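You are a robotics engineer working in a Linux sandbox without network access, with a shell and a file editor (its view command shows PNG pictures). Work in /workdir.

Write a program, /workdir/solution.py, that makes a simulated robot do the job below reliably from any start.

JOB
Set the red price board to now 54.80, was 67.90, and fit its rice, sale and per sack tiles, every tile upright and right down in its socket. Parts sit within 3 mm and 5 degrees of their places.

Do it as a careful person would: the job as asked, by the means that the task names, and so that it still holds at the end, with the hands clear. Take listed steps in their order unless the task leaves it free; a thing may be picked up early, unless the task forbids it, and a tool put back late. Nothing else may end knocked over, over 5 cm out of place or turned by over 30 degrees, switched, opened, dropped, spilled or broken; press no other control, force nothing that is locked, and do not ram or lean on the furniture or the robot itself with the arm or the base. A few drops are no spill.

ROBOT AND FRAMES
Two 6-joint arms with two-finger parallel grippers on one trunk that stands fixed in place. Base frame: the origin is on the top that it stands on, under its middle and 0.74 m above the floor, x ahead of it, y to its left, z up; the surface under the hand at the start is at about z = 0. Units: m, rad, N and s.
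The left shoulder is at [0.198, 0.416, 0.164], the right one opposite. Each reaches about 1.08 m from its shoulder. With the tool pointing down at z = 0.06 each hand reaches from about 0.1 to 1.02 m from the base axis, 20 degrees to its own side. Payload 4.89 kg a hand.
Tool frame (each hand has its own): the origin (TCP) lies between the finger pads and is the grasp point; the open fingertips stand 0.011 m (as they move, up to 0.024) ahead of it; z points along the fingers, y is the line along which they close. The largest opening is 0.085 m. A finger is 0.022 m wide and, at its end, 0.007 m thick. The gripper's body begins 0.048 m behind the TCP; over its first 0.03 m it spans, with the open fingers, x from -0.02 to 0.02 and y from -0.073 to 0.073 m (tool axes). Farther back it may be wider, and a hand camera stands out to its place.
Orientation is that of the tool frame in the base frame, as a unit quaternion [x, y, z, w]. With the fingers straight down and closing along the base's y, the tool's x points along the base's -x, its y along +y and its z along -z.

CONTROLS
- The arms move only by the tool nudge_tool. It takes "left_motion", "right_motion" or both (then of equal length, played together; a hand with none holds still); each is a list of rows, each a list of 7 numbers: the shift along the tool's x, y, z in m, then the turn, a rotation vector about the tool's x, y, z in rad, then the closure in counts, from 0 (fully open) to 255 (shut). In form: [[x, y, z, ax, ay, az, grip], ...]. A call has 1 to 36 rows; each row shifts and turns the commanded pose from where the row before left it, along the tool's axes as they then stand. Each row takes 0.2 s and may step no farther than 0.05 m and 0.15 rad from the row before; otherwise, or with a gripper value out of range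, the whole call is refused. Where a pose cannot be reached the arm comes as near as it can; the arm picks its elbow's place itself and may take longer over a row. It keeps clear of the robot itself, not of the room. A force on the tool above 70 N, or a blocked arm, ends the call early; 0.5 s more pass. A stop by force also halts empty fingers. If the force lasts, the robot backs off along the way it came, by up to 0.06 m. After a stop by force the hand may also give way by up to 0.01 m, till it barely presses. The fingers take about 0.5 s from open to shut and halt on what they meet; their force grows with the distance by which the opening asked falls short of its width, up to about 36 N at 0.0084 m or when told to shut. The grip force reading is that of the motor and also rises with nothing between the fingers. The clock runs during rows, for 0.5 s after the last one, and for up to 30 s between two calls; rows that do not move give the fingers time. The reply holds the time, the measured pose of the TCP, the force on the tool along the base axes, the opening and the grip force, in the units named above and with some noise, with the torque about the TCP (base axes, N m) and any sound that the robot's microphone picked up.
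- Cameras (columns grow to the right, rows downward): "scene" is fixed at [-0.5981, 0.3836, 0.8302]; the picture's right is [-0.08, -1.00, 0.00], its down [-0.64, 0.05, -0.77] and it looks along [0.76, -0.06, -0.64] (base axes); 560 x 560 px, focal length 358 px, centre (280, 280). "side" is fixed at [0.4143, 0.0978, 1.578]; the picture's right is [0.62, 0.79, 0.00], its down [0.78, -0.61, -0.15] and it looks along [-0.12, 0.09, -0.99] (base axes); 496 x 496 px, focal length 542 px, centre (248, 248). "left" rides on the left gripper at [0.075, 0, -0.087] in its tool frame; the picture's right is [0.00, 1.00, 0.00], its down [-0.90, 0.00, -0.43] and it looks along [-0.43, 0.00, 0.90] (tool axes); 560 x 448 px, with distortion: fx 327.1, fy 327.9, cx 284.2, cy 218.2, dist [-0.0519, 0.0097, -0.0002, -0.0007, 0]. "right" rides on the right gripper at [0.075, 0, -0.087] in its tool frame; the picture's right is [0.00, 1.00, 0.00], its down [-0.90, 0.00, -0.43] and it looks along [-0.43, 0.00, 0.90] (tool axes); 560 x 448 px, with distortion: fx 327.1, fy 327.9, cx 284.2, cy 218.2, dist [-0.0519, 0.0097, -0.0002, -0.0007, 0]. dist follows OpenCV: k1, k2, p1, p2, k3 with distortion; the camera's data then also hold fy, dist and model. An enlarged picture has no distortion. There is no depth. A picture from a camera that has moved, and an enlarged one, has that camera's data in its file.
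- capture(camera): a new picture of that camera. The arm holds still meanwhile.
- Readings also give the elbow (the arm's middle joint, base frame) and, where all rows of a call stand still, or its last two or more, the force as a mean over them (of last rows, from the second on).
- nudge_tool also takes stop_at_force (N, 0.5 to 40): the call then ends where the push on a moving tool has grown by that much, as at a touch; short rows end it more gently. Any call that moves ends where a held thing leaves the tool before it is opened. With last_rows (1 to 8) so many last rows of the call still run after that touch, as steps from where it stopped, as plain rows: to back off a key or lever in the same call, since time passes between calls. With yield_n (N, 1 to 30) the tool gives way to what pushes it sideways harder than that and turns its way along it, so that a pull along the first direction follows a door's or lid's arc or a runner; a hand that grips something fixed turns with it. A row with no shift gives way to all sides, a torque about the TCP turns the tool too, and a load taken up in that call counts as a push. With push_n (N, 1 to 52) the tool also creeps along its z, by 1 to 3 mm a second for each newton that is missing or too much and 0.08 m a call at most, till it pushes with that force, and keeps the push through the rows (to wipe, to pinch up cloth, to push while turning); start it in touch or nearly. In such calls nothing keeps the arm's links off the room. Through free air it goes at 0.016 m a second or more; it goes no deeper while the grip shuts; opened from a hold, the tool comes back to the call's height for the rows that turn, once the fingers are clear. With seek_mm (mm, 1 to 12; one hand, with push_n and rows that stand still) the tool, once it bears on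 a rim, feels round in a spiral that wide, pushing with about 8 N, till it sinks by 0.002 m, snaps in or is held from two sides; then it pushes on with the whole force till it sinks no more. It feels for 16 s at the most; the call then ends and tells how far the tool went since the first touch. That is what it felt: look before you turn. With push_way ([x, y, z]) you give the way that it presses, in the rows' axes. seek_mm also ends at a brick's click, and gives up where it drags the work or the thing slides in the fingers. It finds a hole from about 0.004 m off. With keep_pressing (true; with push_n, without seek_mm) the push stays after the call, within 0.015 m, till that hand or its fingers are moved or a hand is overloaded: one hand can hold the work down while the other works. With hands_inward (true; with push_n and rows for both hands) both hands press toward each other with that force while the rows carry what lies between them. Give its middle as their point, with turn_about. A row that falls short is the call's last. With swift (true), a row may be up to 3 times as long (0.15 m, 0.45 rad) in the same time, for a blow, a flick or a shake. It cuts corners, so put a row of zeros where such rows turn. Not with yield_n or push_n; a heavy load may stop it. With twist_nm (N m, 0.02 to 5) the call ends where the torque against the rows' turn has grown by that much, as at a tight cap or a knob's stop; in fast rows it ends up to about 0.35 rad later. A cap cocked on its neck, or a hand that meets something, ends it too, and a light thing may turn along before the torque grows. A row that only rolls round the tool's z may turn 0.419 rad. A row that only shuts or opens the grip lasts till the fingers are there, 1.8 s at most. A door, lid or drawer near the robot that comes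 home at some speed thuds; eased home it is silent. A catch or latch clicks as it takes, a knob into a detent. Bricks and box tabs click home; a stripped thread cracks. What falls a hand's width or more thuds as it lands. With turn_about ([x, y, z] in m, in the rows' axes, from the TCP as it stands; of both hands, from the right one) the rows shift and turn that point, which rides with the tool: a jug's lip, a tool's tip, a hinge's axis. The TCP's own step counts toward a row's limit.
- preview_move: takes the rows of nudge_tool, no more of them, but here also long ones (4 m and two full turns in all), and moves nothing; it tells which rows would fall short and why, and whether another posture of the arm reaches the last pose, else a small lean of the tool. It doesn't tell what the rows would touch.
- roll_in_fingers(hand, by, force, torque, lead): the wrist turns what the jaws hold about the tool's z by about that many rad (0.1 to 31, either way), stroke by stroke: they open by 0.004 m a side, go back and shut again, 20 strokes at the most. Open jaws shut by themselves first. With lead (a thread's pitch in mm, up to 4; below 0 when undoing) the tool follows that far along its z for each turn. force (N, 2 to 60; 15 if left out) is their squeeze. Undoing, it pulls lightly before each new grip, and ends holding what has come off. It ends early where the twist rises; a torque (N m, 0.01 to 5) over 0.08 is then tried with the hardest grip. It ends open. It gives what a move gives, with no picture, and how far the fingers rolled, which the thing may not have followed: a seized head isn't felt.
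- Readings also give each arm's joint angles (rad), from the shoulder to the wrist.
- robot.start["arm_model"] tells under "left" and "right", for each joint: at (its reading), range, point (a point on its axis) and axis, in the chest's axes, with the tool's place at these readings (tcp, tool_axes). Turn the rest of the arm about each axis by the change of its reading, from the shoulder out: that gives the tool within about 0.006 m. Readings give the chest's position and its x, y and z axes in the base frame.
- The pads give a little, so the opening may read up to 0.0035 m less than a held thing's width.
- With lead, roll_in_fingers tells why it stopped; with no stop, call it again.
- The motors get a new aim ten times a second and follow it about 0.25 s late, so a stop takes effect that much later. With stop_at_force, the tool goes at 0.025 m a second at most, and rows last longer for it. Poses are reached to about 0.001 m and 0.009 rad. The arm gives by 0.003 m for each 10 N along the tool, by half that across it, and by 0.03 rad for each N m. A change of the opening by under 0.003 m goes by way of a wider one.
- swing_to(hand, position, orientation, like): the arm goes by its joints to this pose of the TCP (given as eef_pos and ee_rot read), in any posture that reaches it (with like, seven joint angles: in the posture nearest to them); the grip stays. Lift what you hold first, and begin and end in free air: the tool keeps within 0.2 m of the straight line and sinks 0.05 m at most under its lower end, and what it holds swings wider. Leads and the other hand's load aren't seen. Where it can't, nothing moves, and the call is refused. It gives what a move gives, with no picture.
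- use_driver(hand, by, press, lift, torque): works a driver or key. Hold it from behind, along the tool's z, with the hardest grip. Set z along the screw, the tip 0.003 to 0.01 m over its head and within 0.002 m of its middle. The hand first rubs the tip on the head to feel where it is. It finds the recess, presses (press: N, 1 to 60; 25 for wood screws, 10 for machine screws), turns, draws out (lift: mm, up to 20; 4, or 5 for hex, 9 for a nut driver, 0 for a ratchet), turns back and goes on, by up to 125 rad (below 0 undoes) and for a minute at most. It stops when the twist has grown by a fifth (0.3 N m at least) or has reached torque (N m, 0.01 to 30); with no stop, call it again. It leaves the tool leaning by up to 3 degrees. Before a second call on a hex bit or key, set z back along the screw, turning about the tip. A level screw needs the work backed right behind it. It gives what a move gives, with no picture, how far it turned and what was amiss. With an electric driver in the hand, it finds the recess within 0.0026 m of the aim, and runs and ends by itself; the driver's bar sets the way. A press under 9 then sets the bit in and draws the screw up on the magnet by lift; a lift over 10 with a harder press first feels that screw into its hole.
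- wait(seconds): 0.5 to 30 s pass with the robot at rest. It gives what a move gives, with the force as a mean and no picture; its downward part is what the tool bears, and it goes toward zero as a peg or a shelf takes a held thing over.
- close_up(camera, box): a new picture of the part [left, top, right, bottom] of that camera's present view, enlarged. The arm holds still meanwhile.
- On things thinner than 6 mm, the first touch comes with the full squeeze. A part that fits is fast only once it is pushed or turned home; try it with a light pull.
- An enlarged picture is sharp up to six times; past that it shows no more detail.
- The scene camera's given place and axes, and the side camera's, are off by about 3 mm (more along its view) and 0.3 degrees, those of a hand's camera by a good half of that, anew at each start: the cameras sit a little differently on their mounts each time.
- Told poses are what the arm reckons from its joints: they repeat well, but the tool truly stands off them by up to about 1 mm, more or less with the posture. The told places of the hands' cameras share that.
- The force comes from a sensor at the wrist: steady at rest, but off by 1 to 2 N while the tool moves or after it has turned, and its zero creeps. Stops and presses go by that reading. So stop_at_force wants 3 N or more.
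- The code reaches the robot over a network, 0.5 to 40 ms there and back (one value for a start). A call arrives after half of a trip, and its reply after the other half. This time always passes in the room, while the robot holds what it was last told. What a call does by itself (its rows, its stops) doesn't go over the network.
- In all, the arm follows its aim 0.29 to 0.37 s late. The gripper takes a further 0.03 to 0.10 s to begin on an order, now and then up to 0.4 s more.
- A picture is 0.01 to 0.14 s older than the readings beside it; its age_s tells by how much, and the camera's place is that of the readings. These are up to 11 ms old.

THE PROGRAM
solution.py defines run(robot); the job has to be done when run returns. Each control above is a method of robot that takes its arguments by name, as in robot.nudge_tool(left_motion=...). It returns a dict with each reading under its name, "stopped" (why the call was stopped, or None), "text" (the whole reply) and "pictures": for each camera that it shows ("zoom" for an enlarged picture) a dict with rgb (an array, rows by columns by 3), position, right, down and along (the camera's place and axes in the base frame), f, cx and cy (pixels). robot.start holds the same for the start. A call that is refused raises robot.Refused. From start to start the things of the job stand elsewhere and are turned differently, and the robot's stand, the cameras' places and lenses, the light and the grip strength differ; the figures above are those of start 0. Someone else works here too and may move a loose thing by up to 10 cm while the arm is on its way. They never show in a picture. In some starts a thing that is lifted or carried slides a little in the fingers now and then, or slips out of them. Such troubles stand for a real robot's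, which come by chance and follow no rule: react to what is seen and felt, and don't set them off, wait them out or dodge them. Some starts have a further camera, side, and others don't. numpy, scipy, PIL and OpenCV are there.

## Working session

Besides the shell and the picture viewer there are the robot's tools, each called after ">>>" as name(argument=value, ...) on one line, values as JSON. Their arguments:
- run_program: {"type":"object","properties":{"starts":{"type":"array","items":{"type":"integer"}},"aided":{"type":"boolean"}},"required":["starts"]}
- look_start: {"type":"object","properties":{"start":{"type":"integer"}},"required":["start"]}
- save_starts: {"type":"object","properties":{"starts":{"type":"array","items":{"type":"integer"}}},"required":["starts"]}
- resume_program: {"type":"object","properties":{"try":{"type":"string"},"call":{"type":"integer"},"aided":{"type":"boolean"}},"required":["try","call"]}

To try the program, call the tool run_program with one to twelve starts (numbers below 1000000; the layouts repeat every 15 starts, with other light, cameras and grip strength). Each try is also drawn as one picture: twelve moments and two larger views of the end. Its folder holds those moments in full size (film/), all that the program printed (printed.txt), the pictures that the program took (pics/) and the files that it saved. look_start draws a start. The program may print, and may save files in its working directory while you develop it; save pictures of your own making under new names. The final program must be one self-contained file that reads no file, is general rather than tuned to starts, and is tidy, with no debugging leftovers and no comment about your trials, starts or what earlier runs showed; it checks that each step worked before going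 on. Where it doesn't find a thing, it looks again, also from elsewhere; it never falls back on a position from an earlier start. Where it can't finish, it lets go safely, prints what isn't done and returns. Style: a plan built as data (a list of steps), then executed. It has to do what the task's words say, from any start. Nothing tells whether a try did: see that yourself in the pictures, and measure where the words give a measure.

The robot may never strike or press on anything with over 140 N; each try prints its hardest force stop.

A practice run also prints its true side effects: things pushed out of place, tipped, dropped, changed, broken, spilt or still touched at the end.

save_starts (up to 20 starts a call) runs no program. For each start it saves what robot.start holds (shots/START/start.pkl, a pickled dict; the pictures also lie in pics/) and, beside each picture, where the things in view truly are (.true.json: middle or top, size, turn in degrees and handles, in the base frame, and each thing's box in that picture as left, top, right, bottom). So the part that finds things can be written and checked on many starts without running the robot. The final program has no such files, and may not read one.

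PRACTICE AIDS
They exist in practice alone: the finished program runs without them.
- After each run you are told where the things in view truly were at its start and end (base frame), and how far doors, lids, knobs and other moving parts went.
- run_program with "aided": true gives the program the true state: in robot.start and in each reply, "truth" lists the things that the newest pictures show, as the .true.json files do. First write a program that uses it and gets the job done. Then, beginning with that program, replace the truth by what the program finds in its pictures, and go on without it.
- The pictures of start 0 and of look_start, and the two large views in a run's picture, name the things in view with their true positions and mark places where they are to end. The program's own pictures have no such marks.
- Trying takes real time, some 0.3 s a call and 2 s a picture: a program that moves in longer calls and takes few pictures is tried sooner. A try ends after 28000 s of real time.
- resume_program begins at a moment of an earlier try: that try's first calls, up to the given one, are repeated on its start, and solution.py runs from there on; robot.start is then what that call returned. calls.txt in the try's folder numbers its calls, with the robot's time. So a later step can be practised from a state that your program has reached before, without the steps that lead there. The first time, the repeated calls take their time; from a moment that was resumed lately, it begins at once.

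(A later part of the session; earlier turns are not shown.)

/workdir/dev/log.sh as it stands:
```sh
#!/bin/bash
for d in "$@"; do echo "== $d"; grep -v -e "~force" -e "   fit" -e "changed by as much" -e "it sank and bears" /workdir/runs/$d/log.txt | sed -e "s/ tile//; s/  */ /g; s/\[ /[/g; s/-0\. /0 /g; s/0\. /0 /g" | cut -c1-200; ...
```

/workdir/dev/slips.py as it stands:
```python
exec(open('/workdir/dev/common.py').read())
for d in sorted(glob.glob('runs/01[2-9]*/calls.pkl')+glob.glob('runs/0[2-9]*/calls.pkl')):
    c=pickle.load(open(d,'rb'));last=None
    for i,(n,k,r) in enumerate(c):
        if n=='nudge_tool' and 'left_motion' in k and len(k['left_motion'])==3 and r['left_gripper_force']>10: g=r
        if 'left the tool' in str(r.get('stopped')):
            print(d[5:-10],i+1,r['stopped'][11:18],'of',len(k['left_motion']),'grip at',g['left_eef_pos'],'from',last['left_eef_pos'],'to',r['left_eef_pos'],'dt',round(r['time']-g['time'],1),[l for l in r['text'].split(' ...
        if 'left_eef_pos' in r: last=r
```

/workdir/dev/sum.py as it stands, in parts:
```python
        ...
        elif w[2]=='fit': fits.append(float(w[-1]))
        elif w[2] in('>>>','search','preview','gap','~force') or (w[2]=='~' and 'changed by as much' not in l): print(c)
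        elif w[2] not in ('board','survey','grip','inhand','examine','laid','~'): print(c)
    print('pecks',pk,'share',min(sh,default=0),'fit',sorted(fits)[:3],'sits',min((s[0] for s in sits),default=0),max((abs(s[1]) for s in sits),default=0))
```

>>> run_program(starts=[120,121,122,123,125,129])

```text
start 120: the program ran to its end; ended at 552 s after 333 calls; force stops 0; side effects: none; picture: runs/017_start120/film.png
truly, at the start (base frame, m): large five tile middle [0.397, 0.712, 0.009], turned -98.0 degrees; large four tile middle [0.4, 0.615, 0.009], turned 9.0 degrees; large eight tile middle [0.297, 0.664, 0.009], turned 44.0 degrees; large zero tile middle [0.338, 0.798, 0.009], turned 150.0 degrees; small six tile middle [0.352, 0.185, 0.009], turned -113.0 degrees; small seven tile middle [-0.018, 0.258, 0.009], turned 171.0 degrees; small nine tile middle [0.146, 0.009, 0.009], turned 31.0 degrees; small zero tile middle [0.117, 0.272, 0.009], turned -42.0 degrees; rice name tile middle [0.511, 0.589, 0.008], turned 65.0 degrees; per sack tile middle [0.453, 0.086, 0.008], turned 172.0 degrees; round sale tile middle [0.471, 0.213, 0.008], turned 65.0 degrees; long tongue middle [0.37, -0.045, 0.006], turned -90.0 degrees; small two tile middle [0.275, 0.055, 0.009], turned -65.0 degrees; short tongue middle [0.365, -0.13, 0.006], turned -90.0 degrees; large three tile middle [0.21, 0.78, 0.009], turned -100.0 degrees; clamp knob middle [0.22, -0.09, 0.014], turned -90.0 degrees
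truly, at the end (base frame, m): large five tile middle [0.288, 0.47, 0.061], turned -90.0 degrees; large four tile middle [0.289, 0.414, 0.061], turned -90.0 degrees; large eight tile middle [0.288, 0.348, 0.061], turned -90.0 degrees; large zero tile middle [0.288, 0.292, 0.061], turned -90.0 degrees; small six tile middle [0.221, 0.476, 0.036], turned -90.0 degrees; small seven tile middle [0.221, 0.432, 0.036], turned -90.0 degrees; small nine tile middle [0.221, 0.378, 0.036], turned -90.0 degrees; small zero tile middle [0.221, 0.334, 0.036], turned -90.0 degrees; rice name tile middle [0.358, 0.455, 0.085], turned -90.0 degrees; per sack tile middle [0.221, 0.289, 0.035], turned -90.0 degrees; round sale tile middle [0.358, 0.305, 0.085], turned -90.0 degrees; large three tile middle [0.21, 0.78, 0.009], turned -100.0 degrees; large six tile middle [0.21, 0.695, 0.009], turned -102.0 degrees
[333] The board reads now 54.80, was 67.90, and all its tiles are in.

start 121: the program ran to its end; ended at 849 s after 540 calls; force stops 0; side effects: none; picture: runs/017_start121/film.png
truly, at the start (base frame, m): large five tile middle [0.425, 0.63, 0.009], turned -64.0 degrees; large four tile middle [0.33, 0.632, 0.009], turned -62.0 degrees; large eight tile middle [0.229, 0.6, 0.009], turned 141.0 degrees; large zero tile middle [0.311, 0.795, 0.009], turned 177.0 degrees; small six tile middle [0.232, 0.144, 0.009], turned -81.0 degrees; small seven tile middle [0.14, 0.295, 0.009], turned -50.0 degrees; small nine tile middle [0.1, 0.145, 0.009], turned -145.0 degrees; small zero tile middle [0.049, 0.239, 0.009], turned 143.0 degrees; rice name tile middle [0.525, 0.732, 0.008], turned -70.0 degrees; per sack tile middle [0.354, 0.152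, 0.008], turned -44.0 degrees; round sale tile middle [0.434, 0.178, 0.008], turned -180.0 degrees; long tongue middle [0.37, -0.045, 0.006], turned -90.0 degrees; small two tile middle [0.275, 0.055, 0.009], turned -65.0 degrees; short tongue middle [0.365, -0.13, 0.006], turned -90.0 degrees; small one tile middle [0.275, 0.2, 0.009], turned -98.0 degrees; large three tile middle [0.21, 0.78, 0.009], turned -100.0 degrees
truly, at the end (base frame, m): large five tile middle [0.288, 0.47, 0.061], turned -90.0 degrees; large four tile middle [0.289, 0.414, 0.061], turned -90.0 degrees; large eight tile middle [0.288, 0.348, 0.061], turned -90.0 degrees; large zero tile middle [0.288, 0.292, 0.061], turned -90.0 degrees; small six tile middle [0.221, 0.476, 0.036], turned -90.0 degrees; small seven tile middle [0.221, 0.432, 0.036], turned -90.0 degrees; small nine tile middle [0.221, 0.378, 0.036], turned -90.0 degrees; small zero tile middle [0.221, 0.334, 0.036], turned -90.0 degrees; rice name tile middle [0.358, 0.455, 0.085], turned -90.0 degrees; per sack tile middle [0.221, 0.289, 0.035], turned -90.0 degrees; round sale tile middle [0.358, 0.305, 0.085], turned -90.0 degrees; large three tile middle [0.21, 0.78, 0.009], turned -100.0 degrees; large six tile middle [0.21, 0.695, 0.009], turned -102.0 degrees; slipper sign middle [0.22, -0.535, 0.018], turned -84.0 degrees
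[56] Trying to fit the large '4' tile: the fingers didn't close on the large '4' tile
[307] Trying to fit the small '9' tile: the small '9' tile doesn't go down into its socket
[460] Trying to fit the long 'rice' tile: the long 'rice' tile slipped out of the fingers
[540] The board reads now 54.80, was 67.90, and all its tiles are in.

start 122: the program ran to its end; ended at 546 s after 343 calls; force stops 0; side effects: none; picture: runs/017_start122/film.png
truly, at the start (base frame, m): large five tile middle [0.313, 0.8, 0.009], turned -72.0 degrees; large four tile middle [0.3, 0.701, 0.009], turned -124.0 degrees; large eight tile middle [0.122, 0.687, 0.009], turned 6.0 degrees; large zero tile middle [0.328, 0.91, 0.009], turned 71.0 degrees; small six tile middle [0.262, 0.209, 0.009], turned -85.0 degrees; small seven tile middle [0.104, 0.264, 0.009], turned 161.0 degrees; small nine tile middle [0.202, 0.193, 0.009], turned -109.0 degrees; small zero tile middle [0.159, 0.311, 0.009], turned -17.0 degrees; rice name tile middle [0.443, 0.762, 0.008], turned 139.0 degrees; per sack tile middle [0.335, 0.248, 0.008], turned 131.0 degrees; round sale tile middle [0.434, 0.299, 0.008], turned -156.0 degrees; large three tile middle [0.21, 0.88, 0.009], turned -100.0 degrees; large six tile middle [0.21, 0.795, 0.009], turned -102.0 degrees; long tongue middle [0.37, 0.055, 0.006], turned -90.0 degrees; short tongue middle [0.365, -0.03, 0.006], turned -90.0 degrees; stand post middle [0.455, -0.211, 0.009], turned -180.0 degrees
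truly, at the end (base frame, m): large five tile middle [0.288, 0.57, 0.061], turned -90.0 degrees; large four tile middle [0.288, 0.514, 0.061], turned -90.0 degrees; large eight tile middle [0.288, 0.448, 0.061], turned -90.0 degrees; large zero tile middle [0.288, 0.392, 0.061], turned -90.0 degrees; small six tile middle [0.221, 0.576, 0.036], turned -90.0 degrees; small seven tile middle [0.221, 0.532, 0.036], turned -90.0 degrees; small nine tile middle [0.221, 0.478, 0.036], turned -90.0 degrees; small zero tile middle [0.221, 0.434, 0.036], turned -90.0 degrees; rice name tile middle [0.358, 0.555, 0.085], turned -90.0 degrees; per sack tile middle [0.221, 0.389, 0.035], turned -90.0 degrees; round sale tile middle [0.358, 0.405, 0.085], turned -90.0 degrees; large six tile middle [0.21, 0.795, 0.009], turned -102.0 degrees; large three tile middle [0.21, 0.88, 0.009], turned -100.0 degrees; price board middle [0.292, 0.5, 0.047], turned -90.0 degrees
[343] The board reads now 54.80, was 67.90, and all its tiles are in.

start 123: the program ran to its end; ended at 471 s after 295 calls; force stops 0; side effects: none; picture: runs/017_start123/film.png
truly, at the start (base frame, m): large five tile middle [0.343, 0.825, 0.009], turned -66.0 degrees; large four tile middle [0.347, 0.73, 0.009], turned -109.0 degrees; large eight tile middle [0.178, 0.726, 0.009], turned -1.0 degrees; large zero tile middle [0.355, 0.911, 0.009], turned 28.0 degrees; small six tile middle [0.37, 0.3, 0.009], turned -165.0 degrees; small seven tile middle [0.111, 0.294, 0.009], turned 144.0 degrees; small nine tile middle [0.183, 0.125, 0.009], turned -178.0 degrees; small zero tile middle [0.258, 0.219, 0.009], turned -137.0 degrees; rice name tile middle [0.508, 0.827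, 0.008], turned -175.0 degrees; per sack tile middle [0.458, 0.266, 0.008], turned -6.0 degrees; round sale tile middle [0.452, 0.376, 0.008], turned 116.0 degrees; price board middle [0.292, 0.5, 0.047], turned -90.0 degrees; long tongue middle [0.37, 0.055, 0.006], turned -90.0 degrees; short tongue middle [0.365, -0.03, 0.006], turned -90.0 degrees; clamp knob middle [0.22, 0.01, 0.014], turned -90.0 degrees; small two tile middle [0.275, 0.155, 0.009], turned -65.0 degrees
truly, at the end (base frame, m): large five tile middle [0.288, 0.57, 0.061], turned -90.0 degrees; large four tile middle [0.288, 0.514, 0.061], turned -90.0 degrees; large eight tile middle [0.288, 0.448, 0.061], turned -90.0 degrees; large zero tile middle [0.288, 0.392, 0.061], turned -90.0 degrees; small six tile middle [0.221, 0.576, 0.036], turned -90.0 degrees; small seven tile middle [0.221, 0.532, 0.036], turned -90.0 degrees; small nine tile middle [0.221, 0.478, 0.036], turned -90.0 degrees; small zero tile middle [0.221, 0.434, 0.036], turned -90.0 degrees; rice name tile middle [0.358, 0.555, 0.085], turned -90.0 degrees; per sack tile middle [0.221, 0.389, 0.035], turned -90.0 degrees; round sale tile middle [0.358, 0.405, 0.085], turned -90.0 degrees; large six tile middle [0.21, 0.795, 0.009], turned -102.0 degrees; large three tile middle [0.21, 0.88, 0.009], turned -100.0 degrees; price board middle [0.292, 0.5, 0.047], turned -90.0 degrees; slipper sign middle [0.22, -0.435, 0.018], turned -84.0 degrees
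[57] Trying to fit the large '4' tile: the large '4' tile slipped out of the fingers
[225] Trying to fit the round 'sale' tile: the fingers didn't close on the round 'sale' tile
[257] Trying to fit the blue 'per sack' tile: the blue 'per sack' tile slipped out of the fingers
[295] The board reads now 54.80, was 67.90, and all its tiles are in.

start 125: the program ran to its end; ended at 556 s after 343 calls; force stops 0; side effects: none; picture: runs/017_start125/film.png
truly, at the start (base frame, m): large five tile middle [0.281, 0.8, 0.009], turned -6.0 degrees; large four tile middle [0.297, 0.699, 0.009], turned -110.0 degrees; large eight tile middle [0.144, 0.683, 0.009], turned -156.0 degrees; large zero tile middle [0.427, 0.894, 0.009], turned -122.0 degrees; small six tile middle [0.387, 0.292, 0.009], turned -100.0 degrees; small seven tile middle [0.059, 0.263, 0.009], turned 69.0 degrees; small nine tile middle [0.237, 0.097, 0.009], turned -73.0 degrees; small zero tile middle [0.174, 0.271, 0.009], turned 148.0 degrees; rice name tile middle [0.403, 0.73, 0.008], turned 56.0 degrees; per sack tile middle [0.305, 0.245, 0.008], turned -89.0 degrees; round sale tile middle [0.473, 0.3, 0.008], turned -79.0 degrees; long tongue middle [0.37, 0.055, 0.006], turned -90.0 degrees; short tongue middle [0.365, -0.03, 0.006], turned -90.0 degrees; large three tile middle [0.21, 0.88, 0.009], turned -100.0 degrees; large six tile middle [0.21, 0.795, 0.009], turned -102.0 degrees; small two tile middle [0.275, 0.155, 0.009], turned -65.0 degrees
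truly, at the end (base frame, m): large five tile middle [0.288, 0.57, 0.061], turned -90.0 degrees; large four tile middle [0.289, 0.514, 0.061], turned -90.0 degrees; large eight tile middle [0.289, 0.448, 0.061], turned -90.0 degrees; large zero tile middle [0.289, 0.392, 0.061], turned -90.0 degrees; small six tile middle [0.221, 0.576, 0.036], turned -90.0 degrees; small seven tile middle [0.221, 0.532, 0.036], turned -90.0 degrees; small nine tile middle [0.221, 0.478, 0.036], turned -90.0 degrees; small zero tile middle [0.221, 0.434, 0.036], turned -90.0 degrees; rice name tile middle [0.358, 0.555, 0.085], turned -90.0 degrees; per sack tile middle [0.221, 0.389, 0.035], turned -90.0 degrees; round sale tile middle [0.358, 0.405, 0.085], turned -90.0 degrees; large six tile middle [0.21, 0.795, 0.009], turned -102.0 degrees; large three tile middle [0.21, 0.88, 0.009], turned -100.0 degrees; price board middle [0.292, 0.5, 0.047], turned -90.0 degrees
[343] The board reads now 54.80, was 67.90, and all its tiles are in.

start 129: the program ran to its end; ended at 670 s after 427 calls; force stops 0; side effects: none; picture: runs/017_start129/film.png
truly, at the start (base frame, m): large five tile middle [0.332, 0.775, 0.009], turned 133.0 degrees; large four tile middle [0.243, 0.699, 0.009], turned -26.0 degrees; large eight tile middle [0.119, 0.656, 0.009], turned 57.0 degrees; large zero tile middle [0.421, 0.854, 0.009], turned 43.0 degrees; small six tile middle [0.208, 0.245, 0.009], turned -140.0 degrees; small seven tile middle [0.19, 0.313, 0.009], turned 14.0 degrees; small nine tile middle [0.1, 0.174, 0.009], turned -18.0 degrees; small zero tile middle [0.114, 0.274, 0.009], turned 51.0 degrees; rice name tile middle [0.476, 0.684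, 0.008], turned -138.0 degrees; per sack tile middle [0.412, 0.274, 0.008], turned -109.0 degrees; round sale tile middle [0.497, 0.339, 0.008], turned -173.0 degrees; long tongue middle [0.37, 0.055, 0.006], turned -90.0 degrees; short tongue middle [0.365, -0.03, 0.006], turned -90.0 degrees; stand post middle [0.455, -0.211, 0.009], turned -180.0 degrees; small two tile middle [0.275, 0.155, 0.009], turned -65.0 degrees; clamp knob middle [0.22, 0.01, 0.014], turned -90.0 degrees
truly, at the end (base frame, m): large five tile middle [0.288, 0.57, 0.061], turned -90.0 degrees; large four tile middle [0.288, 0.514, 0.061], turned -90.0 degrees; large eight tile middle [0.288, 0.448, 0.061], turned -90.0 degrees; large zero tile middle [0.288, 0.392, 0.061], turned -90.0 degrees; small six tile middle [0.221, 0.576, 0.036], turned -90.0 degrees; small seven tile middle [0.221, 0.532, 0.036], turned -90.0 degrees; small nine tile middle [0.221, 0.478, 0.036], turned -90.0 degrees; small zero tile middle [0.221, 0.434, 0.036], turned -90.0 degrees; rice name tile middle [0.358, 0.555, 0.085], turned -90.0 degrees; per sack tile middle [0.221, 0.389, 0.035], turned -90.0 degrees; round sale tile middle [0.358, 0.405, 0.085], turned -90.0 degrees; large six tile middle [0.21, 0.795, 0.009], turned -102.0 degrees; large three tile middle [0.21, 0.88, 0.009], turned -100.0 degrees; price board middle [0.292, 0.5, 0.047], turned -90.0 degrees
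[53] Trying to fit the large '4' tile: the fingers met something beside the large '4' tile
[57] Trying to fit the large '4' tile: the large '4' tile is no longer where it was
[229] Trying to fit the small '7' tile: the small '7' tile doesn't go down into its socket
[302] Trying to fit the small '0' tile: the small '0' tile lies otherwise than it did
[305] Trying to fit the small '0' tile: the small '0' tile lies otherwise than it did
[427] The board reads now 54.80, was 67.90, and all its tiles are in.
```

```bash
cd /workdir && sed -i "s/'gap','~force')/'gap')/; s/'laid','~')/'laid','~','~force')/" dev/sum.py && python dev/sum.py 017 | cut -c1-130; python dev/slips.py; dev/log.sh 017_start121 | awk -F'[[ ]' '$2>195 && $2<345' | cut -c1-110
```

```text
== 017_start120
[118 191s] lowered @[220.6 475.5 43.2]/-90/20 [-0. 0.5 4.1 -0. 0.3 -0.1]
[125 202s] lowered @[220.6 475.6 43.1]/-90/20 [ 0.2 -0. 4. -0. 0. -0.1]
[132 212s] lowered @[220.6 475.3 42.9]/-90/20 [ 0.1 0. 3.7 0. 0.1 -0.1]
[139 223s] lowered @[220.6 475.4 43.1]/-90/20 [ 0. 0.3 3.8 -0.2 -0.1 -0. ]
[147 235s] lowered @[220.6 475.5 43. ]/-90/20 [-0.9 0.7 4.3 -0. 0.1 0.1]
[154 246s] lowered @[220.6 475.4 43.1]/-90/20 [ 0.2 0.3 4.3 0.1 -0.1 0. ]
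[258 423s] inhand small '0' @[209.4 280.5 74.8]/-90/20 [-0.5 0.7 -0.3 0.1 -3.3 0.2]
[279 461s] lowered @[355.5 454.6 92.7]/-90/20 [-0.1 -0.1 3.2 0.1 -0.1 0.1]
[333 552s] >>> The board reads now 54.80, was 67.90, and all itss are in.
pecks [1, 1, 1, 1, 7, 3, 1, 1, 1, 1, 1] share 0.68 fit [0.97, 0.97, 0.98] sits 3 0.7
== 017_start121
[54 80s] gap -11.80
[56 83s] >>> Trying to fit the large '4': the fingers didn't close on the large '4'
[59 85s] search large '4' @[426.1 625.7 16. ]/-58/0
[73 107s] lowered @[287. 413.6 67.4]/-90/20 [-0.2 -0.1 4.3 -0.1 -0.1 -0.3]
[146 237s] lowered @[220.2 476. 42.9]/-90/20 [-0. -0.2 4. -0.2 -0.3 -0.1]
[153 248s] lowered @[219.9 475.7 42.9]/-90/20 [-0.1 0.3 3.9 -0.3 -0.2 -0.1]
[238 381s] inhand small '9' @[268.4 378.1 95.8]/-90/20 [ 0. 0.1 -4.2 -1.4 0.2 -0.1]
[307 483s] >>> Trying to fit the small '9': the small '9' doesn't go down into its socket
[311 494s] laid @[192.5 207.5 16. ]/140/0 [-0.3 3. 3.6 0.1 0.1 0.1]
[460 719s] ~ nudge_tool stopped in row 10 (left hand): the held thing left the tool; the commanded pose is now the measured one [-
[460 719s] >>> Trying to fit the long 'rice': the long 'rice' slipped out of the fingers
[464 725s] search long 'rice' @[498.2 620.9 16. ]/-96/0
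[478 746s] lowered @[355.8 454.5 91.8]/-90/20 [-0.4 0.6 4.2 -0.1 0. 0.1]
[485 757s] lowered @[356. 454.8 92.3]/-90/20 [ 0.4 0.1 3.3 -0.1 -0. 0.1]
[540 849s] >>> The board reads now 54.80, was 67.90, and all itss are in.
pecks [1, 3, 1, 1, 3, 5, 14, 10, 2, 1, 1] share 0.69 fit [0.96, 0.96, 0.96] sits 3 0.6
== 017_start122
[72 109s] released @[286.8 514.1 67.8]/-90/20 [-0.2 -0.8 0.2 -1.8 3.7 -0.2]
[264 414s] lowered @[220.1 432.8 41.4]/-90/20 [-0.9 1. 2.5 0. -0.1 -0. ]
[282 443s] lowered @[355. 554.3 92.4]/-90/20 [-0.7 -0.1 3.9 -0.1 -0.2 -0.1]
[289 454s] lowered @[355. 554.1 92.8]/-90/20 [-0.5 -0.5 3.1 0.1 -0.4 -0.1]
[343 546s] >>> The board reads now 54.80, was 67.90, and all itss are in.
pecks [1, 2, 1, 1, 1, 1, 2, 10, 2, 1, 1] share 0.75 fit [0.96, 0.98, 0.98] sits 4 0.4
== 017_start123
[57 89s] ~ nudge_tool stopped in row 8 (left hand): the held thing left the tool; the commanded pose is now the measured one [0.2,
[57 89s] >>> Trying to fit the large '4': the large '4' slipped out of the fingers
[61 92s] search large '4' @[360.6 724.8 16. ]/-110/0
[110 170s] inhand large '0' @[349.8 392.6 125.4]/-90/20 [-0.7 -1.9 -5.8 5.6 -0.2 -0. ]
[172 277s] released @[220.4 478.8 43.1]/-90/20 [-0. -0.7 -0.3 -2.5 3.1 -0.3]
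[223 356s] gap -12.00
[225 359s] >>> Trying to fit the round 'sale': the fingers didn't close on the round 'sale'
[228 365s] search round 'sale' @[515.5 324.9 16. ]/113/0
[257 412s] ~ nudge_tool stopped in row 8 (left hand): the held thing left the tool; the commanded pose is now the measured one [0.
[257 412s] >>> Trying to fit the blue 'per sack': the blue 'per sack' slipped out of the fingers
[261 416s] search blue 'per sack' @[464.7 335.7 16. ]/-4/0
[295 471s] >>> The board reads now 54.80, was 67.90, and all itss are in.
pecks [1, 1, 1, 1, 1, 1, 1, 2, 1, 1, 1] share 0.72 fit [0.96, 0.98, 0.98] sits 4 0.3
== 017_start125
[180 299s] lowered @[218.6 477.6 43. ]/-90/20 [-0.2 -0.1 3.8 -0.1 -0.1 0.1]
[274 441s] released @[218.6 433.1 41.5]/-90/20 [-1.3 0.3 1.7 0.1 -0.1 0.1]
[343 556s] >>> The board reads now 54.80, was 67.90, and all itss are in.
pecks [1, 1, 1, 1, 1, 1, 2, 10, 1, 1, 1] share 0.71 fit [0.97, 0.98, 0.98] sits 4 0.9
== 017_start129
[53 78s] >>> Trying to fit the large '4': the fingers met something beside the large '4'
[57 81s] >>> Trying to fit the large '4': the large '4' is no longer where it was
[60 85s] search large '4' @[298.2 703.2 16. ]/-28/0
[228 346s] lowered @[219.6 532.8 40.7]/-90/20 [-1.6 0.6 4.2 0.1 -0.2 -0.1]
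[229 348s] >>> Trying to fit the small '7': the small '7' doesn't go down into its socket
[249 382s] lowered @[219.6 532.8 40.6]/-90/20 [-1.2 0.6 3.2 0.1 0. -0. ]
[253 387s] released @[219.6 532.8 40.6]/-90/20 [-1.1 -0.1 2.5 0. 1.6 -0.7]
[302 468s] examine small '0' @[113.7 274.3 16. ]/51/0 [ 0.1 5.5 -0. -0. -0. -180. ]
[302 468s] >>> Trying to fit the small '0': the small '0' lies otherwise than it did
[305 472s] examine small '0' @[109.5 277.9 16. ]/-129/0 [ -0.1 5.9 0. -0. 0. 179.8]
[305 472s] >>> Trying to fit the small '0': the small '0' lies otherwise than it did
[355 557s] lowered @[218.8 433.7 41.5]/-90/20 [-0.1 1.1 2.5 0.1 -0. -0. ]
[373 584s] lowered @[354.9 555. 92.6]/-90/20 [-0.4 -0.3 3.2 -0. -0.4 -0. ]
[427 670s] >>> The board reads now 54.80, was 67.90, and all itss are in.
pecks [1, 1, 1, 1, 1, 11, 1, 4, 1, 1, 1] share 0.76 fit [0.17, 0.26, 0.29] sits 4 0.3
012_start8 236 row 8 ( of 27 grip at [0.3889, 0.8172, 0.0309] from [0.3912, 0.8284, 0.095] to [0.4553, 0.6893, 0.1048] dt 4.4 []
015_start126 301 row 11  of 17 grip at [0.1105, 0.1778, 0.0318] from [0.134, 0.1787, 0.0899] to [0.1782, 0.2269, 0.0893] dt 5.0 []
015_start127 75 row 9 ( of 16 grip at [0.2174, 0.7069, 0.0329] from [0.2192, 0.7188, 0.0977] to [0.3121, 0.6085, 0.149] dt 4.5 []
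017_start121 460 row 10  of 12 grip at [0.5265, 0.7339, 0.0332] from [0.5237, 0.7395, 0.0993] to [0.4505, 0.5221, 0.1407] dt 4.7 []
017_start123 57 row 8 ( of 10 grip at [0.3514, 0.7293, 0.033] from [0.3628, 0.7257, 0.0974] to [0.3687, 0.594, 0.159] dt 4.3 []
017_start123 257 row 8 ( of 17 grip at [0.4603, 0.276, 0.0332] from [0.4627, 0.2986, 0.0907] to [0.3896, 0.3392, 0.1577] dt 4.4 []
[196 319s] socket @[219.9 431.4 42.4]/-89/20 [0 0.1 -0.1 0 -0.1 -0.3] 0.78
[196 319s] inhand small '7' @[268.1 432.5 96.7]/-89/21 [0.3 0.2 0.1 -0.2 0.5 -0.2]
[199 325s] lowered @[220.1 431.4 42.4]/-90/20 [-0.4 -0.1 5.7 0 0 0 ]
[204 330s] socket @[220.1 431.4 42.4]/-90/20 [0.1 0 0 0 0 -0.1] 0.76
[204 330s] inhand small '7' @[269.4 430.9 97. ]/-90/21 [-0.1 -0.1 -0.1 0 0.2 0.1]
[207 337s] lowered @[220.1 431.3 42.4]/-90/20 [0 -0.4 6.2 -0.2 0 0.3]
[212 342s] socket @[220.1 431.3 42.4]/-90/20 [-0.1 -0.1 0.1 -0.1 0 0 ] 0.75
[212 342s] inhand small '7' @[269.2 431.3 96.6]/-90/21 [0 -0.2 0 0.1 0.3 0 ]
[215 348s] lowered @[219.9 431.4 42.4]/-90/20 [-0.2 0.2 6.2 0 0.1 0 ]
[220 353s] socket @[219.9 431.4 42.4]/-90/20 [-0.1 0 0 0 0 0 ] 0.75
[220 353s] inhand small '7' @[269.4 431.2 97.2]/-89/21 [-0.2 0.1 0.2 0.3 -0.1 -0.1]
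[223 361s] lowered @[219.9 431.5 42.4]/-90/20 [-0.6 0.9 1.8 -0.2 -0.1 -0.1]
[227 366s] released @[219.9 431.5 42.4]/-90/20 [-0.3 -0.2 0.1 -1.7 0.7 -0.1]
[227 366s] grip small '9' G(270,48,5) False
[230 370s] examine small '9' @[101.2 144.3 16. ]/-145/0 [0.2 -0.4 0 0 0 -0.1]
[238 381s] socket @[220.1 377.5 42.3]/-90/20 [0.4 -0.4 -0.6 -0.1 0 0 ] 0.84
[238 381s] inhand small '9' @[268.4 378.1 95.8]/-90/20 [0 0.1 -4.2 -1.4 0.2 -0.1]
[241 388s] lowered @[219.9 377.1 41.7]/-90/20 [-0.2 -0.3 6. 0 0.1 0.1]
[246 393s] socket @[219.9 377.1 41.7]/-90/20 [0 -0.1 -0.3 -0.1 0 0 ] 1.00
[246 393s] inhand small '9' @[269.4 377. 92. ]/-90/19 [-0.2 0.2 -0.2 -0.1 0.1 0 ]
[249 399s] lowered @[219.9 377.2 41.3]/-90/20 [0.2 -0.5 6.5 0.1 -0.1 0.2]
[253 403s] socket @[219.9 377.2 41.3]/-90/20 [0.1 0 -0.1 -0.1 0 0 ] 0.99
[253 403s] inhand small '9' @[270.2 377.4 92. ]/-90/18 [0.1 -0.1 0.2 -0.1 0.1 -0.1]
[256 409s] lowered @[219.9 377.1 41.2]/-90/20 [-0.3 -0.2 6.4 -0.3 0.1 0.1]
[260 413s] socket @[219.9 377.1 41.2]/-90/20 [0 0 0 -0.1 0 0 ] 0.99
[260 413s] inhand small '9' @[269.4 377. 90.8]/-90/18 [-0.2 -0.1 0.1 0 0.1 0 ]
[263 419s] lowered @[219.9 377.2 41.2]/-90/20 [-0.4 -0.1 6.2 -0.2 0.2 0 ]
[267 423s] socket @[219.9 377.2 41.2]/-90/20 [0 -0.2 0 -0.1 0 -0.1] 1.00
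[267 423s] inhand small '9' @[269.7 377.5 91.4]/-90/18 [0.1 -0.2 0.1 -0.2 0.1 0 ]
[270 430s] lowered @[219.7 377.2 41.1]/-90/20 [0.1 -0.2 6.4 -0.3 0 0.1]
[274 434s] socket @[219.7 377.2 41.1]/-90/20 [-0.2 0.1 -0.1 -0.1 0 0.1] 0.97
[274 434s] inhand small '9' @[269.7 377.2 91.4]/-90/18 [-0.5 0 0 -0.7 0.1 -0.1]
[277 440s] lowered @[219.8 377.4 41. ]/-90/20 [0.7 -0.5 7.6 -0.2 -0.4 0.2]
[281 444s] socket @[219.8 377.4 41. ]/-90/20 [0.3 -0.1 -0.1 -0.1 0 0 ] 0.97
[281 444s] inhand small '9' @[269.5 378. 90.7]/-90/17 [0.3 0.1 0.3 0.3 0 0 ]
[284 450s] lowered @[219.8 377.1 40.9]/-90/19 [-0.7 -1.4 8. -0.2 0.4 0 ]
[288 454s] socket @[219.8 377.1 40.9]/-90/19 [0 -0.2 0 0 0 0 ] 0.99
[288 454s] inhand small '9' @[269.4 377. 91.6]/-90/17 [0.1 -0.1 -0.5 -0.3 0 0.1]
[291 460s] lowered @[219.6 377.1 40.9]/-90/19 [1.7 -0.6 7.3 0 -0.2 0.3]
[295 464s] socket @[219.6 377.1 40.9]/-90/19 [0 -0.1 -0.1 0 0 0 ] 0.99
[295 464s] inhand small '9' @[269.4 377.2 90.6]/-90/17 [0 -0.2 0.1 -0.7 0.1 -0.2]
[298 470s] lowered @[219.6 377.1 40.7]/-90/19 [1.7 0.6 7.4 -0.3 -0.1 0.1]
[302 474s] socket @[219.6 377.1 40.7]/-90/19 [-0.1 0.2 -0.1 0 0 0 ] 0.88
[302 474s] inhand small '9' @[269.6 377.4 90.5]/-90/16 [-0.3 0.1 0.3 -0.9 0 0.1]
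[305 480s] lowered @[219.8 377.2 40.7]/-90/19 [-0.9 0.8 5.5 0.2 0.1 0 ]
[307 483s] >>> Trying to fit the small '9': the small '9' tile doesn't go down into its socket
[311 494s] laid @[192.5 207.5 16. ]/140/0 [-0.3 3. 3.6 0.1 0.1 0.1]
[314 498s] grip small '9' G(270,42,5) False
[317 500s] examine small '9' @[192.5 207.5 16. ]/140/0 [-0.6 2.2 0 0 0 0 ]
[325 514s] socket @[219.8 377.2 40.7]/-90/19 [0 0.1 0.4 -0.1 0 0.1] 0.93
[325 514s] inhand small '9' @[268.1 376.9 94.5]/-90/19 [-0.1 -0.3 -0.4 -1.6 0.2 -0.2]
[328 520s] lowered @[219.8 377.2 41.1]/-90/19 [1.2 -0.2 7.6 -0.2 -0.2 -0.1]
[332 524s] socket @[219.8 377.2 41.1]/-90/19 [0 0.2 -0.1 -0.1 0 0 ] 0.93
[332 524s] inhand small '9' @[268.5 377.6 94.6]/-90/18 [-0.1 0.1 0 -0.2 0.2 0 ]
[335 531s] lowered @[220.1 377.2 41.2]/-90/19 [-0.3 -0.3 6.7 0 -0.1 0 ]
[339 535s] socket @[220.1 377.2 41.2]/-90/19 [0.1 -0.2 -0.1 0 0 0 ] 0.97
[339 535s] inhand small '9' @[268. 377.6 94.2]/-90/17 [0.2 -0.2 -0.2 -0.5 0.2 -0.1]
[342 541s] lowered @[219.9 377.1 41. ]/-90/19 [0.1 -0.9 7.3 -0.2 -0.2 -0.1]
```

```bash
cd /workdir && wc -l src/*.py && cat src/1_data.py src/2_geom.py
```

```text
  187 src/1_data.py
  110 src/2_geom.py
  431 src/3_vision.py
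  382 src/4_plan.py
  118 src/5_act.py
  341 src/6_job.py
 1569 total
"""Set the red price board to now 54.80, was 67.90, and fit its rice, sale and per sack tiles.

The left arm does the work, guided by its hand camera. The board slopes towards that arm's foot, so
a tile is gripped with the tool leaning far enough for its socket to be in reach; a tile that cannot
be gripped like that where it lies is first laid on a free spot. Before a tile goes in, one picture
measures both the tile in the fingers and its socket.

Lengths are in metres and poses are 4 x 4 matrices. The frames of tiles and of the board lie in the
middle of their faces: x to the reader's right, y up the face, z out of it.
"""
from contextlib import suppress
from copy import copy
from dataclasses import dataclass
from functools import lru_cache
from itertools import compress, cycle, islice, product
from typing import Callable

import cv2
import numpy as np
from numpy.linalg import inv, norm
from scipy import ndimage
from scipy.spatial.transform import Rotation, Slerp

MM = 0.001
DEG = np.pi / 180

# ---------------------------------------------------------------------------------------------------
# The job and its parts
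# ---------------------------------------------------------------------------------------------------

PRICE_NOW = "54.80"
PRICE_WAS = "67.90"

THICKNESS = 16 * MM
BOARD_SIZE = np.array([280, 210]) * MM
BOARD_HEIGHT = 58 * MM
BOARD_SLOPE = 20 * DEG
SOCKET_DEPTH = 6 * MM
SOCKET_PLAY = 0.7 * MM


@dataclass(frozen=True)
class Kind:
    """A sort of tile: size of its face, colours it may show, its prints and their finest detail."""
    name: str
    size: tuple
    colours: tuple
    marks: tuple
    grain: float
    is_round: bool = False


DIGITS = tuple("0123456789")
LARGE = Kind("large", (40 * MM, 56 * MM), ("yellow", "tan", "orange"), DIGITS, 1.4 * MM)
SMALL = Kind("small", (28 * MM, 40 * MM), ("white",), DIGITS, 1.0 * MM)
LONG = Kind("long", (140 * MM, 34 * MM), ("green",), ("rice",), 2.0 * MM)
ROUND = Kind("round", (42 * MM, 42 * MM), ("orange", "tan"), ("sale",), 0.7 * MM, is_round=True)
BLUE = Kind("blue", (32 * MM, 28 * MM), ("blue",), ("per sack",), 0.8 * MM)
KINDS = (LARGE, SMALL, LONG, ROUND, BLUE)


@dataclass(frozen=True)
class Tile:
    kind: Kind
    mark: str

    def __str__(self):
        return f"{self.kind.name} '{self.mark}' tile"


def price_row(kind, price, columns, height):
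    return {Tile(kind, digit): (x, height) for digit, x in zip(price.replace(".", ""), columns)}


# Middle of each tile's socket on the board (mm), in the order of the job.
SOCKETS = {
    **price_row(LARGE, PRICE_NOW, (-70, -14, 52, 108), 0),
    **price_row(SMALL, PRICE_WAS, (-76, -32, 22, 66), -72),
    Tile(LONG, "rice"): (-55, 73),
    Tile(ROUND, "sale"): (95, 73),
    Tile(BLUE, "per sack"): (111, -72),
}

# Colours as they look once the picture is balanced on the table's.
PALETTE = (
    ("table", (78, 95, 85)), ("white", (136, 138, 140)), ("yellow", (135, 114, 32)),
    ("orange", (123, 68, 30)), ("blue", (29, 48, 90)), ("green", (28, 59, 38)),
    ("red", (110, 30, 33)), ("red", (120, 62, 66)), ("tan", (112, 88, 60)), ("wall", (98, 98, 84)),
)


def arc(x, y, rx, ry, begin=0, end=360):
    return [(x + rx * np.cos(a), y + ry * np.sin(a)) for a in np.linspace(begin, end, 25) * DEG]


# Strokes of the digits on a large tile (mm, from the digit's middle). The height of that middle and
# the corners of the line under it are in shares of the face.
STROKE_WIDTH = 4.5
DIGIT_RISE = 0.06
UNDERLINE = ((-0.35, -0.38), (0.35, -0.38), (0.35, -0.43), (-0.35, -0.43))
STROKES = {
    "0": [arc(0, 5.2, 11.2, 11.5, 0, 180) + arc(0, -5.2, 11.2, 11.5, 180, 360) + [(11.2, 5.2)]],
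    "1": [[(-7, 9.6), (1.6, 16.8), (1.6, -16.8)]],
    "2": [arc(0, 7.2, 10.5, 9.6, 167, -35) + [(-11.2, -16.8), (11.2, -16.8)]],
    "3": [arc(-0.6, 9, 9.8, 7.8, 158, -90) + arc(-0.6, -7.7, 11.3, 9, 90, -155)],
    "4": [[(4.9, -16.8), (4.9, 16.8), (-11.2, -7.35), (11.2, -7.35)]],
    "5": [[(9, 16.8), (-7.9, 16.8), (-8.8, 1.9)] + arc(-0.6, -5.8, 11.5, 10.9, 135, -150)],
    "6": [arc(3.6, -1, 15.1, 17.8, 85, 180), arc(0, -6.1, 11.2, 10.6)],
    "7": [[(-11.2, 16.8), (11.2, 16.8), (-3.9, -16.8)]],
    "8": [arc(0, 9, 9.1, 7.8), arc(0, -7.85, 11.1, 8.9)],
    "9": [arc(-3.6, 1, 15.1, 17.8, 265, 360), arc(0, 6.1, 11.2, 10.6)],
}

# Lettering of the other tiles, centred on the face: size of a dot (mm) and the dots.
DOT_SHADES = ".:-+*#"
LETTERING = {
    "rice": (1.4, """
        ......................................................................................
        .....-#-.............#*...............................................................
        .....-#+.........:+..#*..+:...........................................................
        .....+#-.........*#:.#*.-#+..........-###*:*#::*##-:####....:#*.+##*:...-#+...........
        .....+#-.........-#*.#*.*#:..........+####-*#:*####:####...-###:####*...-#*:--.--:--..
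        :----*#+----:.....*#:#*-#+...........+#++#+*#-##:##-##::...+*##-#*-##...-#*+#+:####*..
        +###########+.....:-.#*.-:...........+#++#+*#-##:##-##......-##+#*:##...-#**#--#*+#*..
        -++++*#*++++:..:-----##-----:........+####-*#-##::-:##**....-##+#*:##...-####.-#*-#*..
        .....+#*.......+############-........+####:*#-##:..:####....-##+#*:##...-###*.-#*-#*..
        .....*##-......-+++*####++++:........+#++#-*#-##:*#-##::....-##+#*:##...-####.-#*-#*..
        ....-###*.........:#####*............+#++#-*#-##:##-##......-##+#*:##...-#*##:-#*+#*..
        ....*#:*#:........*#+#**#*...........+#++#+*#-##+##-##+-....-##-##+##...-#*+#+:####*..
        ...-#*.-#+.......*#*.#*.*#+..........+#++#+*#-+###*:####:...-##:####+...-#*-##.-++#*..
        ..:*#:..##:.....+#*..#*.:*#+.........-+--+-++:.+*+::++++:...:++.:+*+....:+-.++:+-*#*..
        .:##+...+##:...-##:..#*..:##-.................................................-####:..
        :##+.....+##-..:*:...#*...:#-...................................................::....
        *#+.......-##:.......#*...............................................................
        :-.........:+........::...............................................................
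    """),
    "sale": (0.8, """
        ....................................
        ..-*##*:...+*****:..***:....******+.
        .+######:..*#####-.:###-....######*.
        .#######+..*#####-.:###-....######*.
        -###-*##*..######+.:###-....###*+++.
        -###.+###..###*##+.:###-....###-....
        :###+::::.:###+##*.:###-....###-....
        .####+....:###-##*.:###-...:###+....
        .-####+...-##*-##*.:###-...:######*.
        ..-####+..+##*:###.:###-...:######*.
        ...-####-.+##+:###.:###-...:######*.
        .::.-###*.*##+:###::###-...:###+:::.
        -###.*###.*##+:###::###-...:###-....
        -###.-###.*#######-:###-...:###-....
        -###.-###.########-:###-...:###-....
        :###*###*:###**###+:###+---:####***.
        .#######+:###:.*##+:######*:#######.
        .:#####*.-###..+##*:######*:#######.
        ..:-++-..:---..:++-:++++++-.+++++++.
        ....................................
    """),
    "per sack": (0.8, """
        ...:+++:.+++--+++:....
        ...-####:###++###*....
        ...-#+*#-#*-:+#+##....
        ...-#++#-#*..+#-*#....
        ...-#**#-###++###*....
        ...-###*:###-+#*#*....
        ...-#+:.:#*..+#-##....
        ...-#+..:#*..+#-##....
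        ...-#+..:##*++#-##....
        ...-#+..:###*+#-**....
        ......................
        ......................
        ......................
        ......................
        ......................
        .-++:.-++-..++-.-+:++.
        :###*.+##*.+###++#-#*.
        -#+*#:*##*.*#-#*+#+#+.
        -#*::.*#*#.*#:#*+###:.
        .*#*..#**#.*#.::+###..
        ..*#*.#*+#:*#.::+###:.
        :+-*#-#*+#:*#:#*+#*#-.
        -#-*#-####-*#:#*+#+#+.
        :####-#++#-*###*+#-##.
        .+##--#-:#-:*#*:+#:*#:
        ......................
    """),
}


# ---------------------------------------------------------------------------------------------------
# Geometry
# ---------------------------------------------------------------------------------------------------

def frame(axes, origin):
    pose = np.eye(4)
    pose[:3, :3], pose[:3, 3] = axes, origin
    return pose


def shift(x=0.0, y=0.0, z=0.0):
    return frame(np.eye(3), (x, y, z))


def turn(x=0.0, y=0.0, z=0.0):
    return frame(cv2.Rodrigues(np.array([x, y, z], float))[0], (0, 0, 0))


def moved_by(step):
    """The pose that a shift and a rotation vector, six numbers in all, lead to."""
    return shift(*step[:3]) @ turn(*step[3:])


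def step_between(here, there):
    """Shift and rotation vector from one pose to another, along the axes of the first."""
    change = inv(here) @ there
    return np.r_[change[:3, 3], Rotation.from_matrix(change[:3, :3]).as_rotvec()]


def yaw_of(pose):
    return np.arctan2(pose[1, 0], pose[0, 0])


def is_near(here, there, distance, angle):
    step = step_between(here, there)
    return norm(step[:3]) <= distance and norm(step[3:]) <= angle


def place(pose, points):
    """Points given in the frame of a pose, in the frame that the pose is given in."""
    return np.asarray(points) @ pose[:3, :3].T + pose[:3, 3]


def lattice(xs, ys, zs):
    return np.array(list(product(xs, ys, zs)), float)


def dot(a, b):
    return np.sum(a * b, axis=-1)


def wrapped(angle):
    return (angle + np.pi) % (2 * np.pi) - np.pi


def outline(size, is_round=False, spacing=2 * MM):
    """Points round a rectangle or a circle in the plane z = 0, and their outward normals."""
    half = np.array(size) / 2
    if is_round:
        angles = np.arange(0, 2 * np.pi, spacing / half[0])
        normals = np.c_[np.cos(angles), np.sin(angles), 0 * angles]
        return normals * half[0], normals
    points, normals = [], []
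    for across, side in product((0, 1), (-1, 1)):
        reach = half[1 - across] - 2 * MM
        for along in np.linspace(-reach, reach, int(2 * reach / spacing) + 2):
            normals.append(side * np.eye(3)[across])
            points.append(normals[-1] * half[across] + along * np.eye(3)[1 - across])
    return np.array(points), np.array(normals)


def segment_distance(points, begin, end):
    away, span = points - begin, np.subtract(end, begin)
    return norm(away - np.clip(dot(away, span) / dot(span, span), 0, 1)[..., None] * span, axis=-1)


def box_distance(points, size):
    """Signed distance from a box that is centred on the origin."""
    beyond = np.abs(points) - np.asarray(size) / 2
    return norm(np.maximum(beyond, 0), axis=-1) + np.minimum(beyond.max(axis=-1), 0)


def resampled(poses, step, angle, eased=False):
    """The path through some poses in even steps of at most this length and angle, ends included."""
    poses = np.asarray(poses)
    rotations = Rotation.from_matrix(poses[:, :3, :3])
    lengths = norm(np.diff(poses[:, :3, 3], axis=0), axis=1)
    angles = (rotations[:-1].inv() * rotations[1:]).magnitude()
    marks = np.r_[0, np.cumsum(np.maximum(lengths / step, angles / angle) + 1e-6)]
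    strides = np.ones(int(np.ceil(marks[-1])))
    if eased:
        strides = np.r_[0.3, 0.6, strides[1:], 0.6, 0.3]
    at = np.minimum(np.r_[0, np.cumsum(strides)] / strides.sum(), 1) * marks[-1]
    path = np.tile(np.eye(4), (len(at), 1, 1))
    path[:, :3, :3] = Slerp(marks, rotations)(at).as_matrix()
    for axis in range(3):
        path[:, axis, 3] = np.interp(at, marks, poses[:, axis, 3])
    return path


def board_at(x, y, yaw):
    return shift(x, y, BOARD_HEIGHT) @ turn(z=yaw) @ turn(x=BOARD_SLOPE)


def seat_of(tile, board):
    """The pose of a tile that is right down in its socket."""
    x, y = SOCKETS[tile]
    return board @ shift(x * MM, y * MM, THICKNESS - SOCKET_DEPTH)
```

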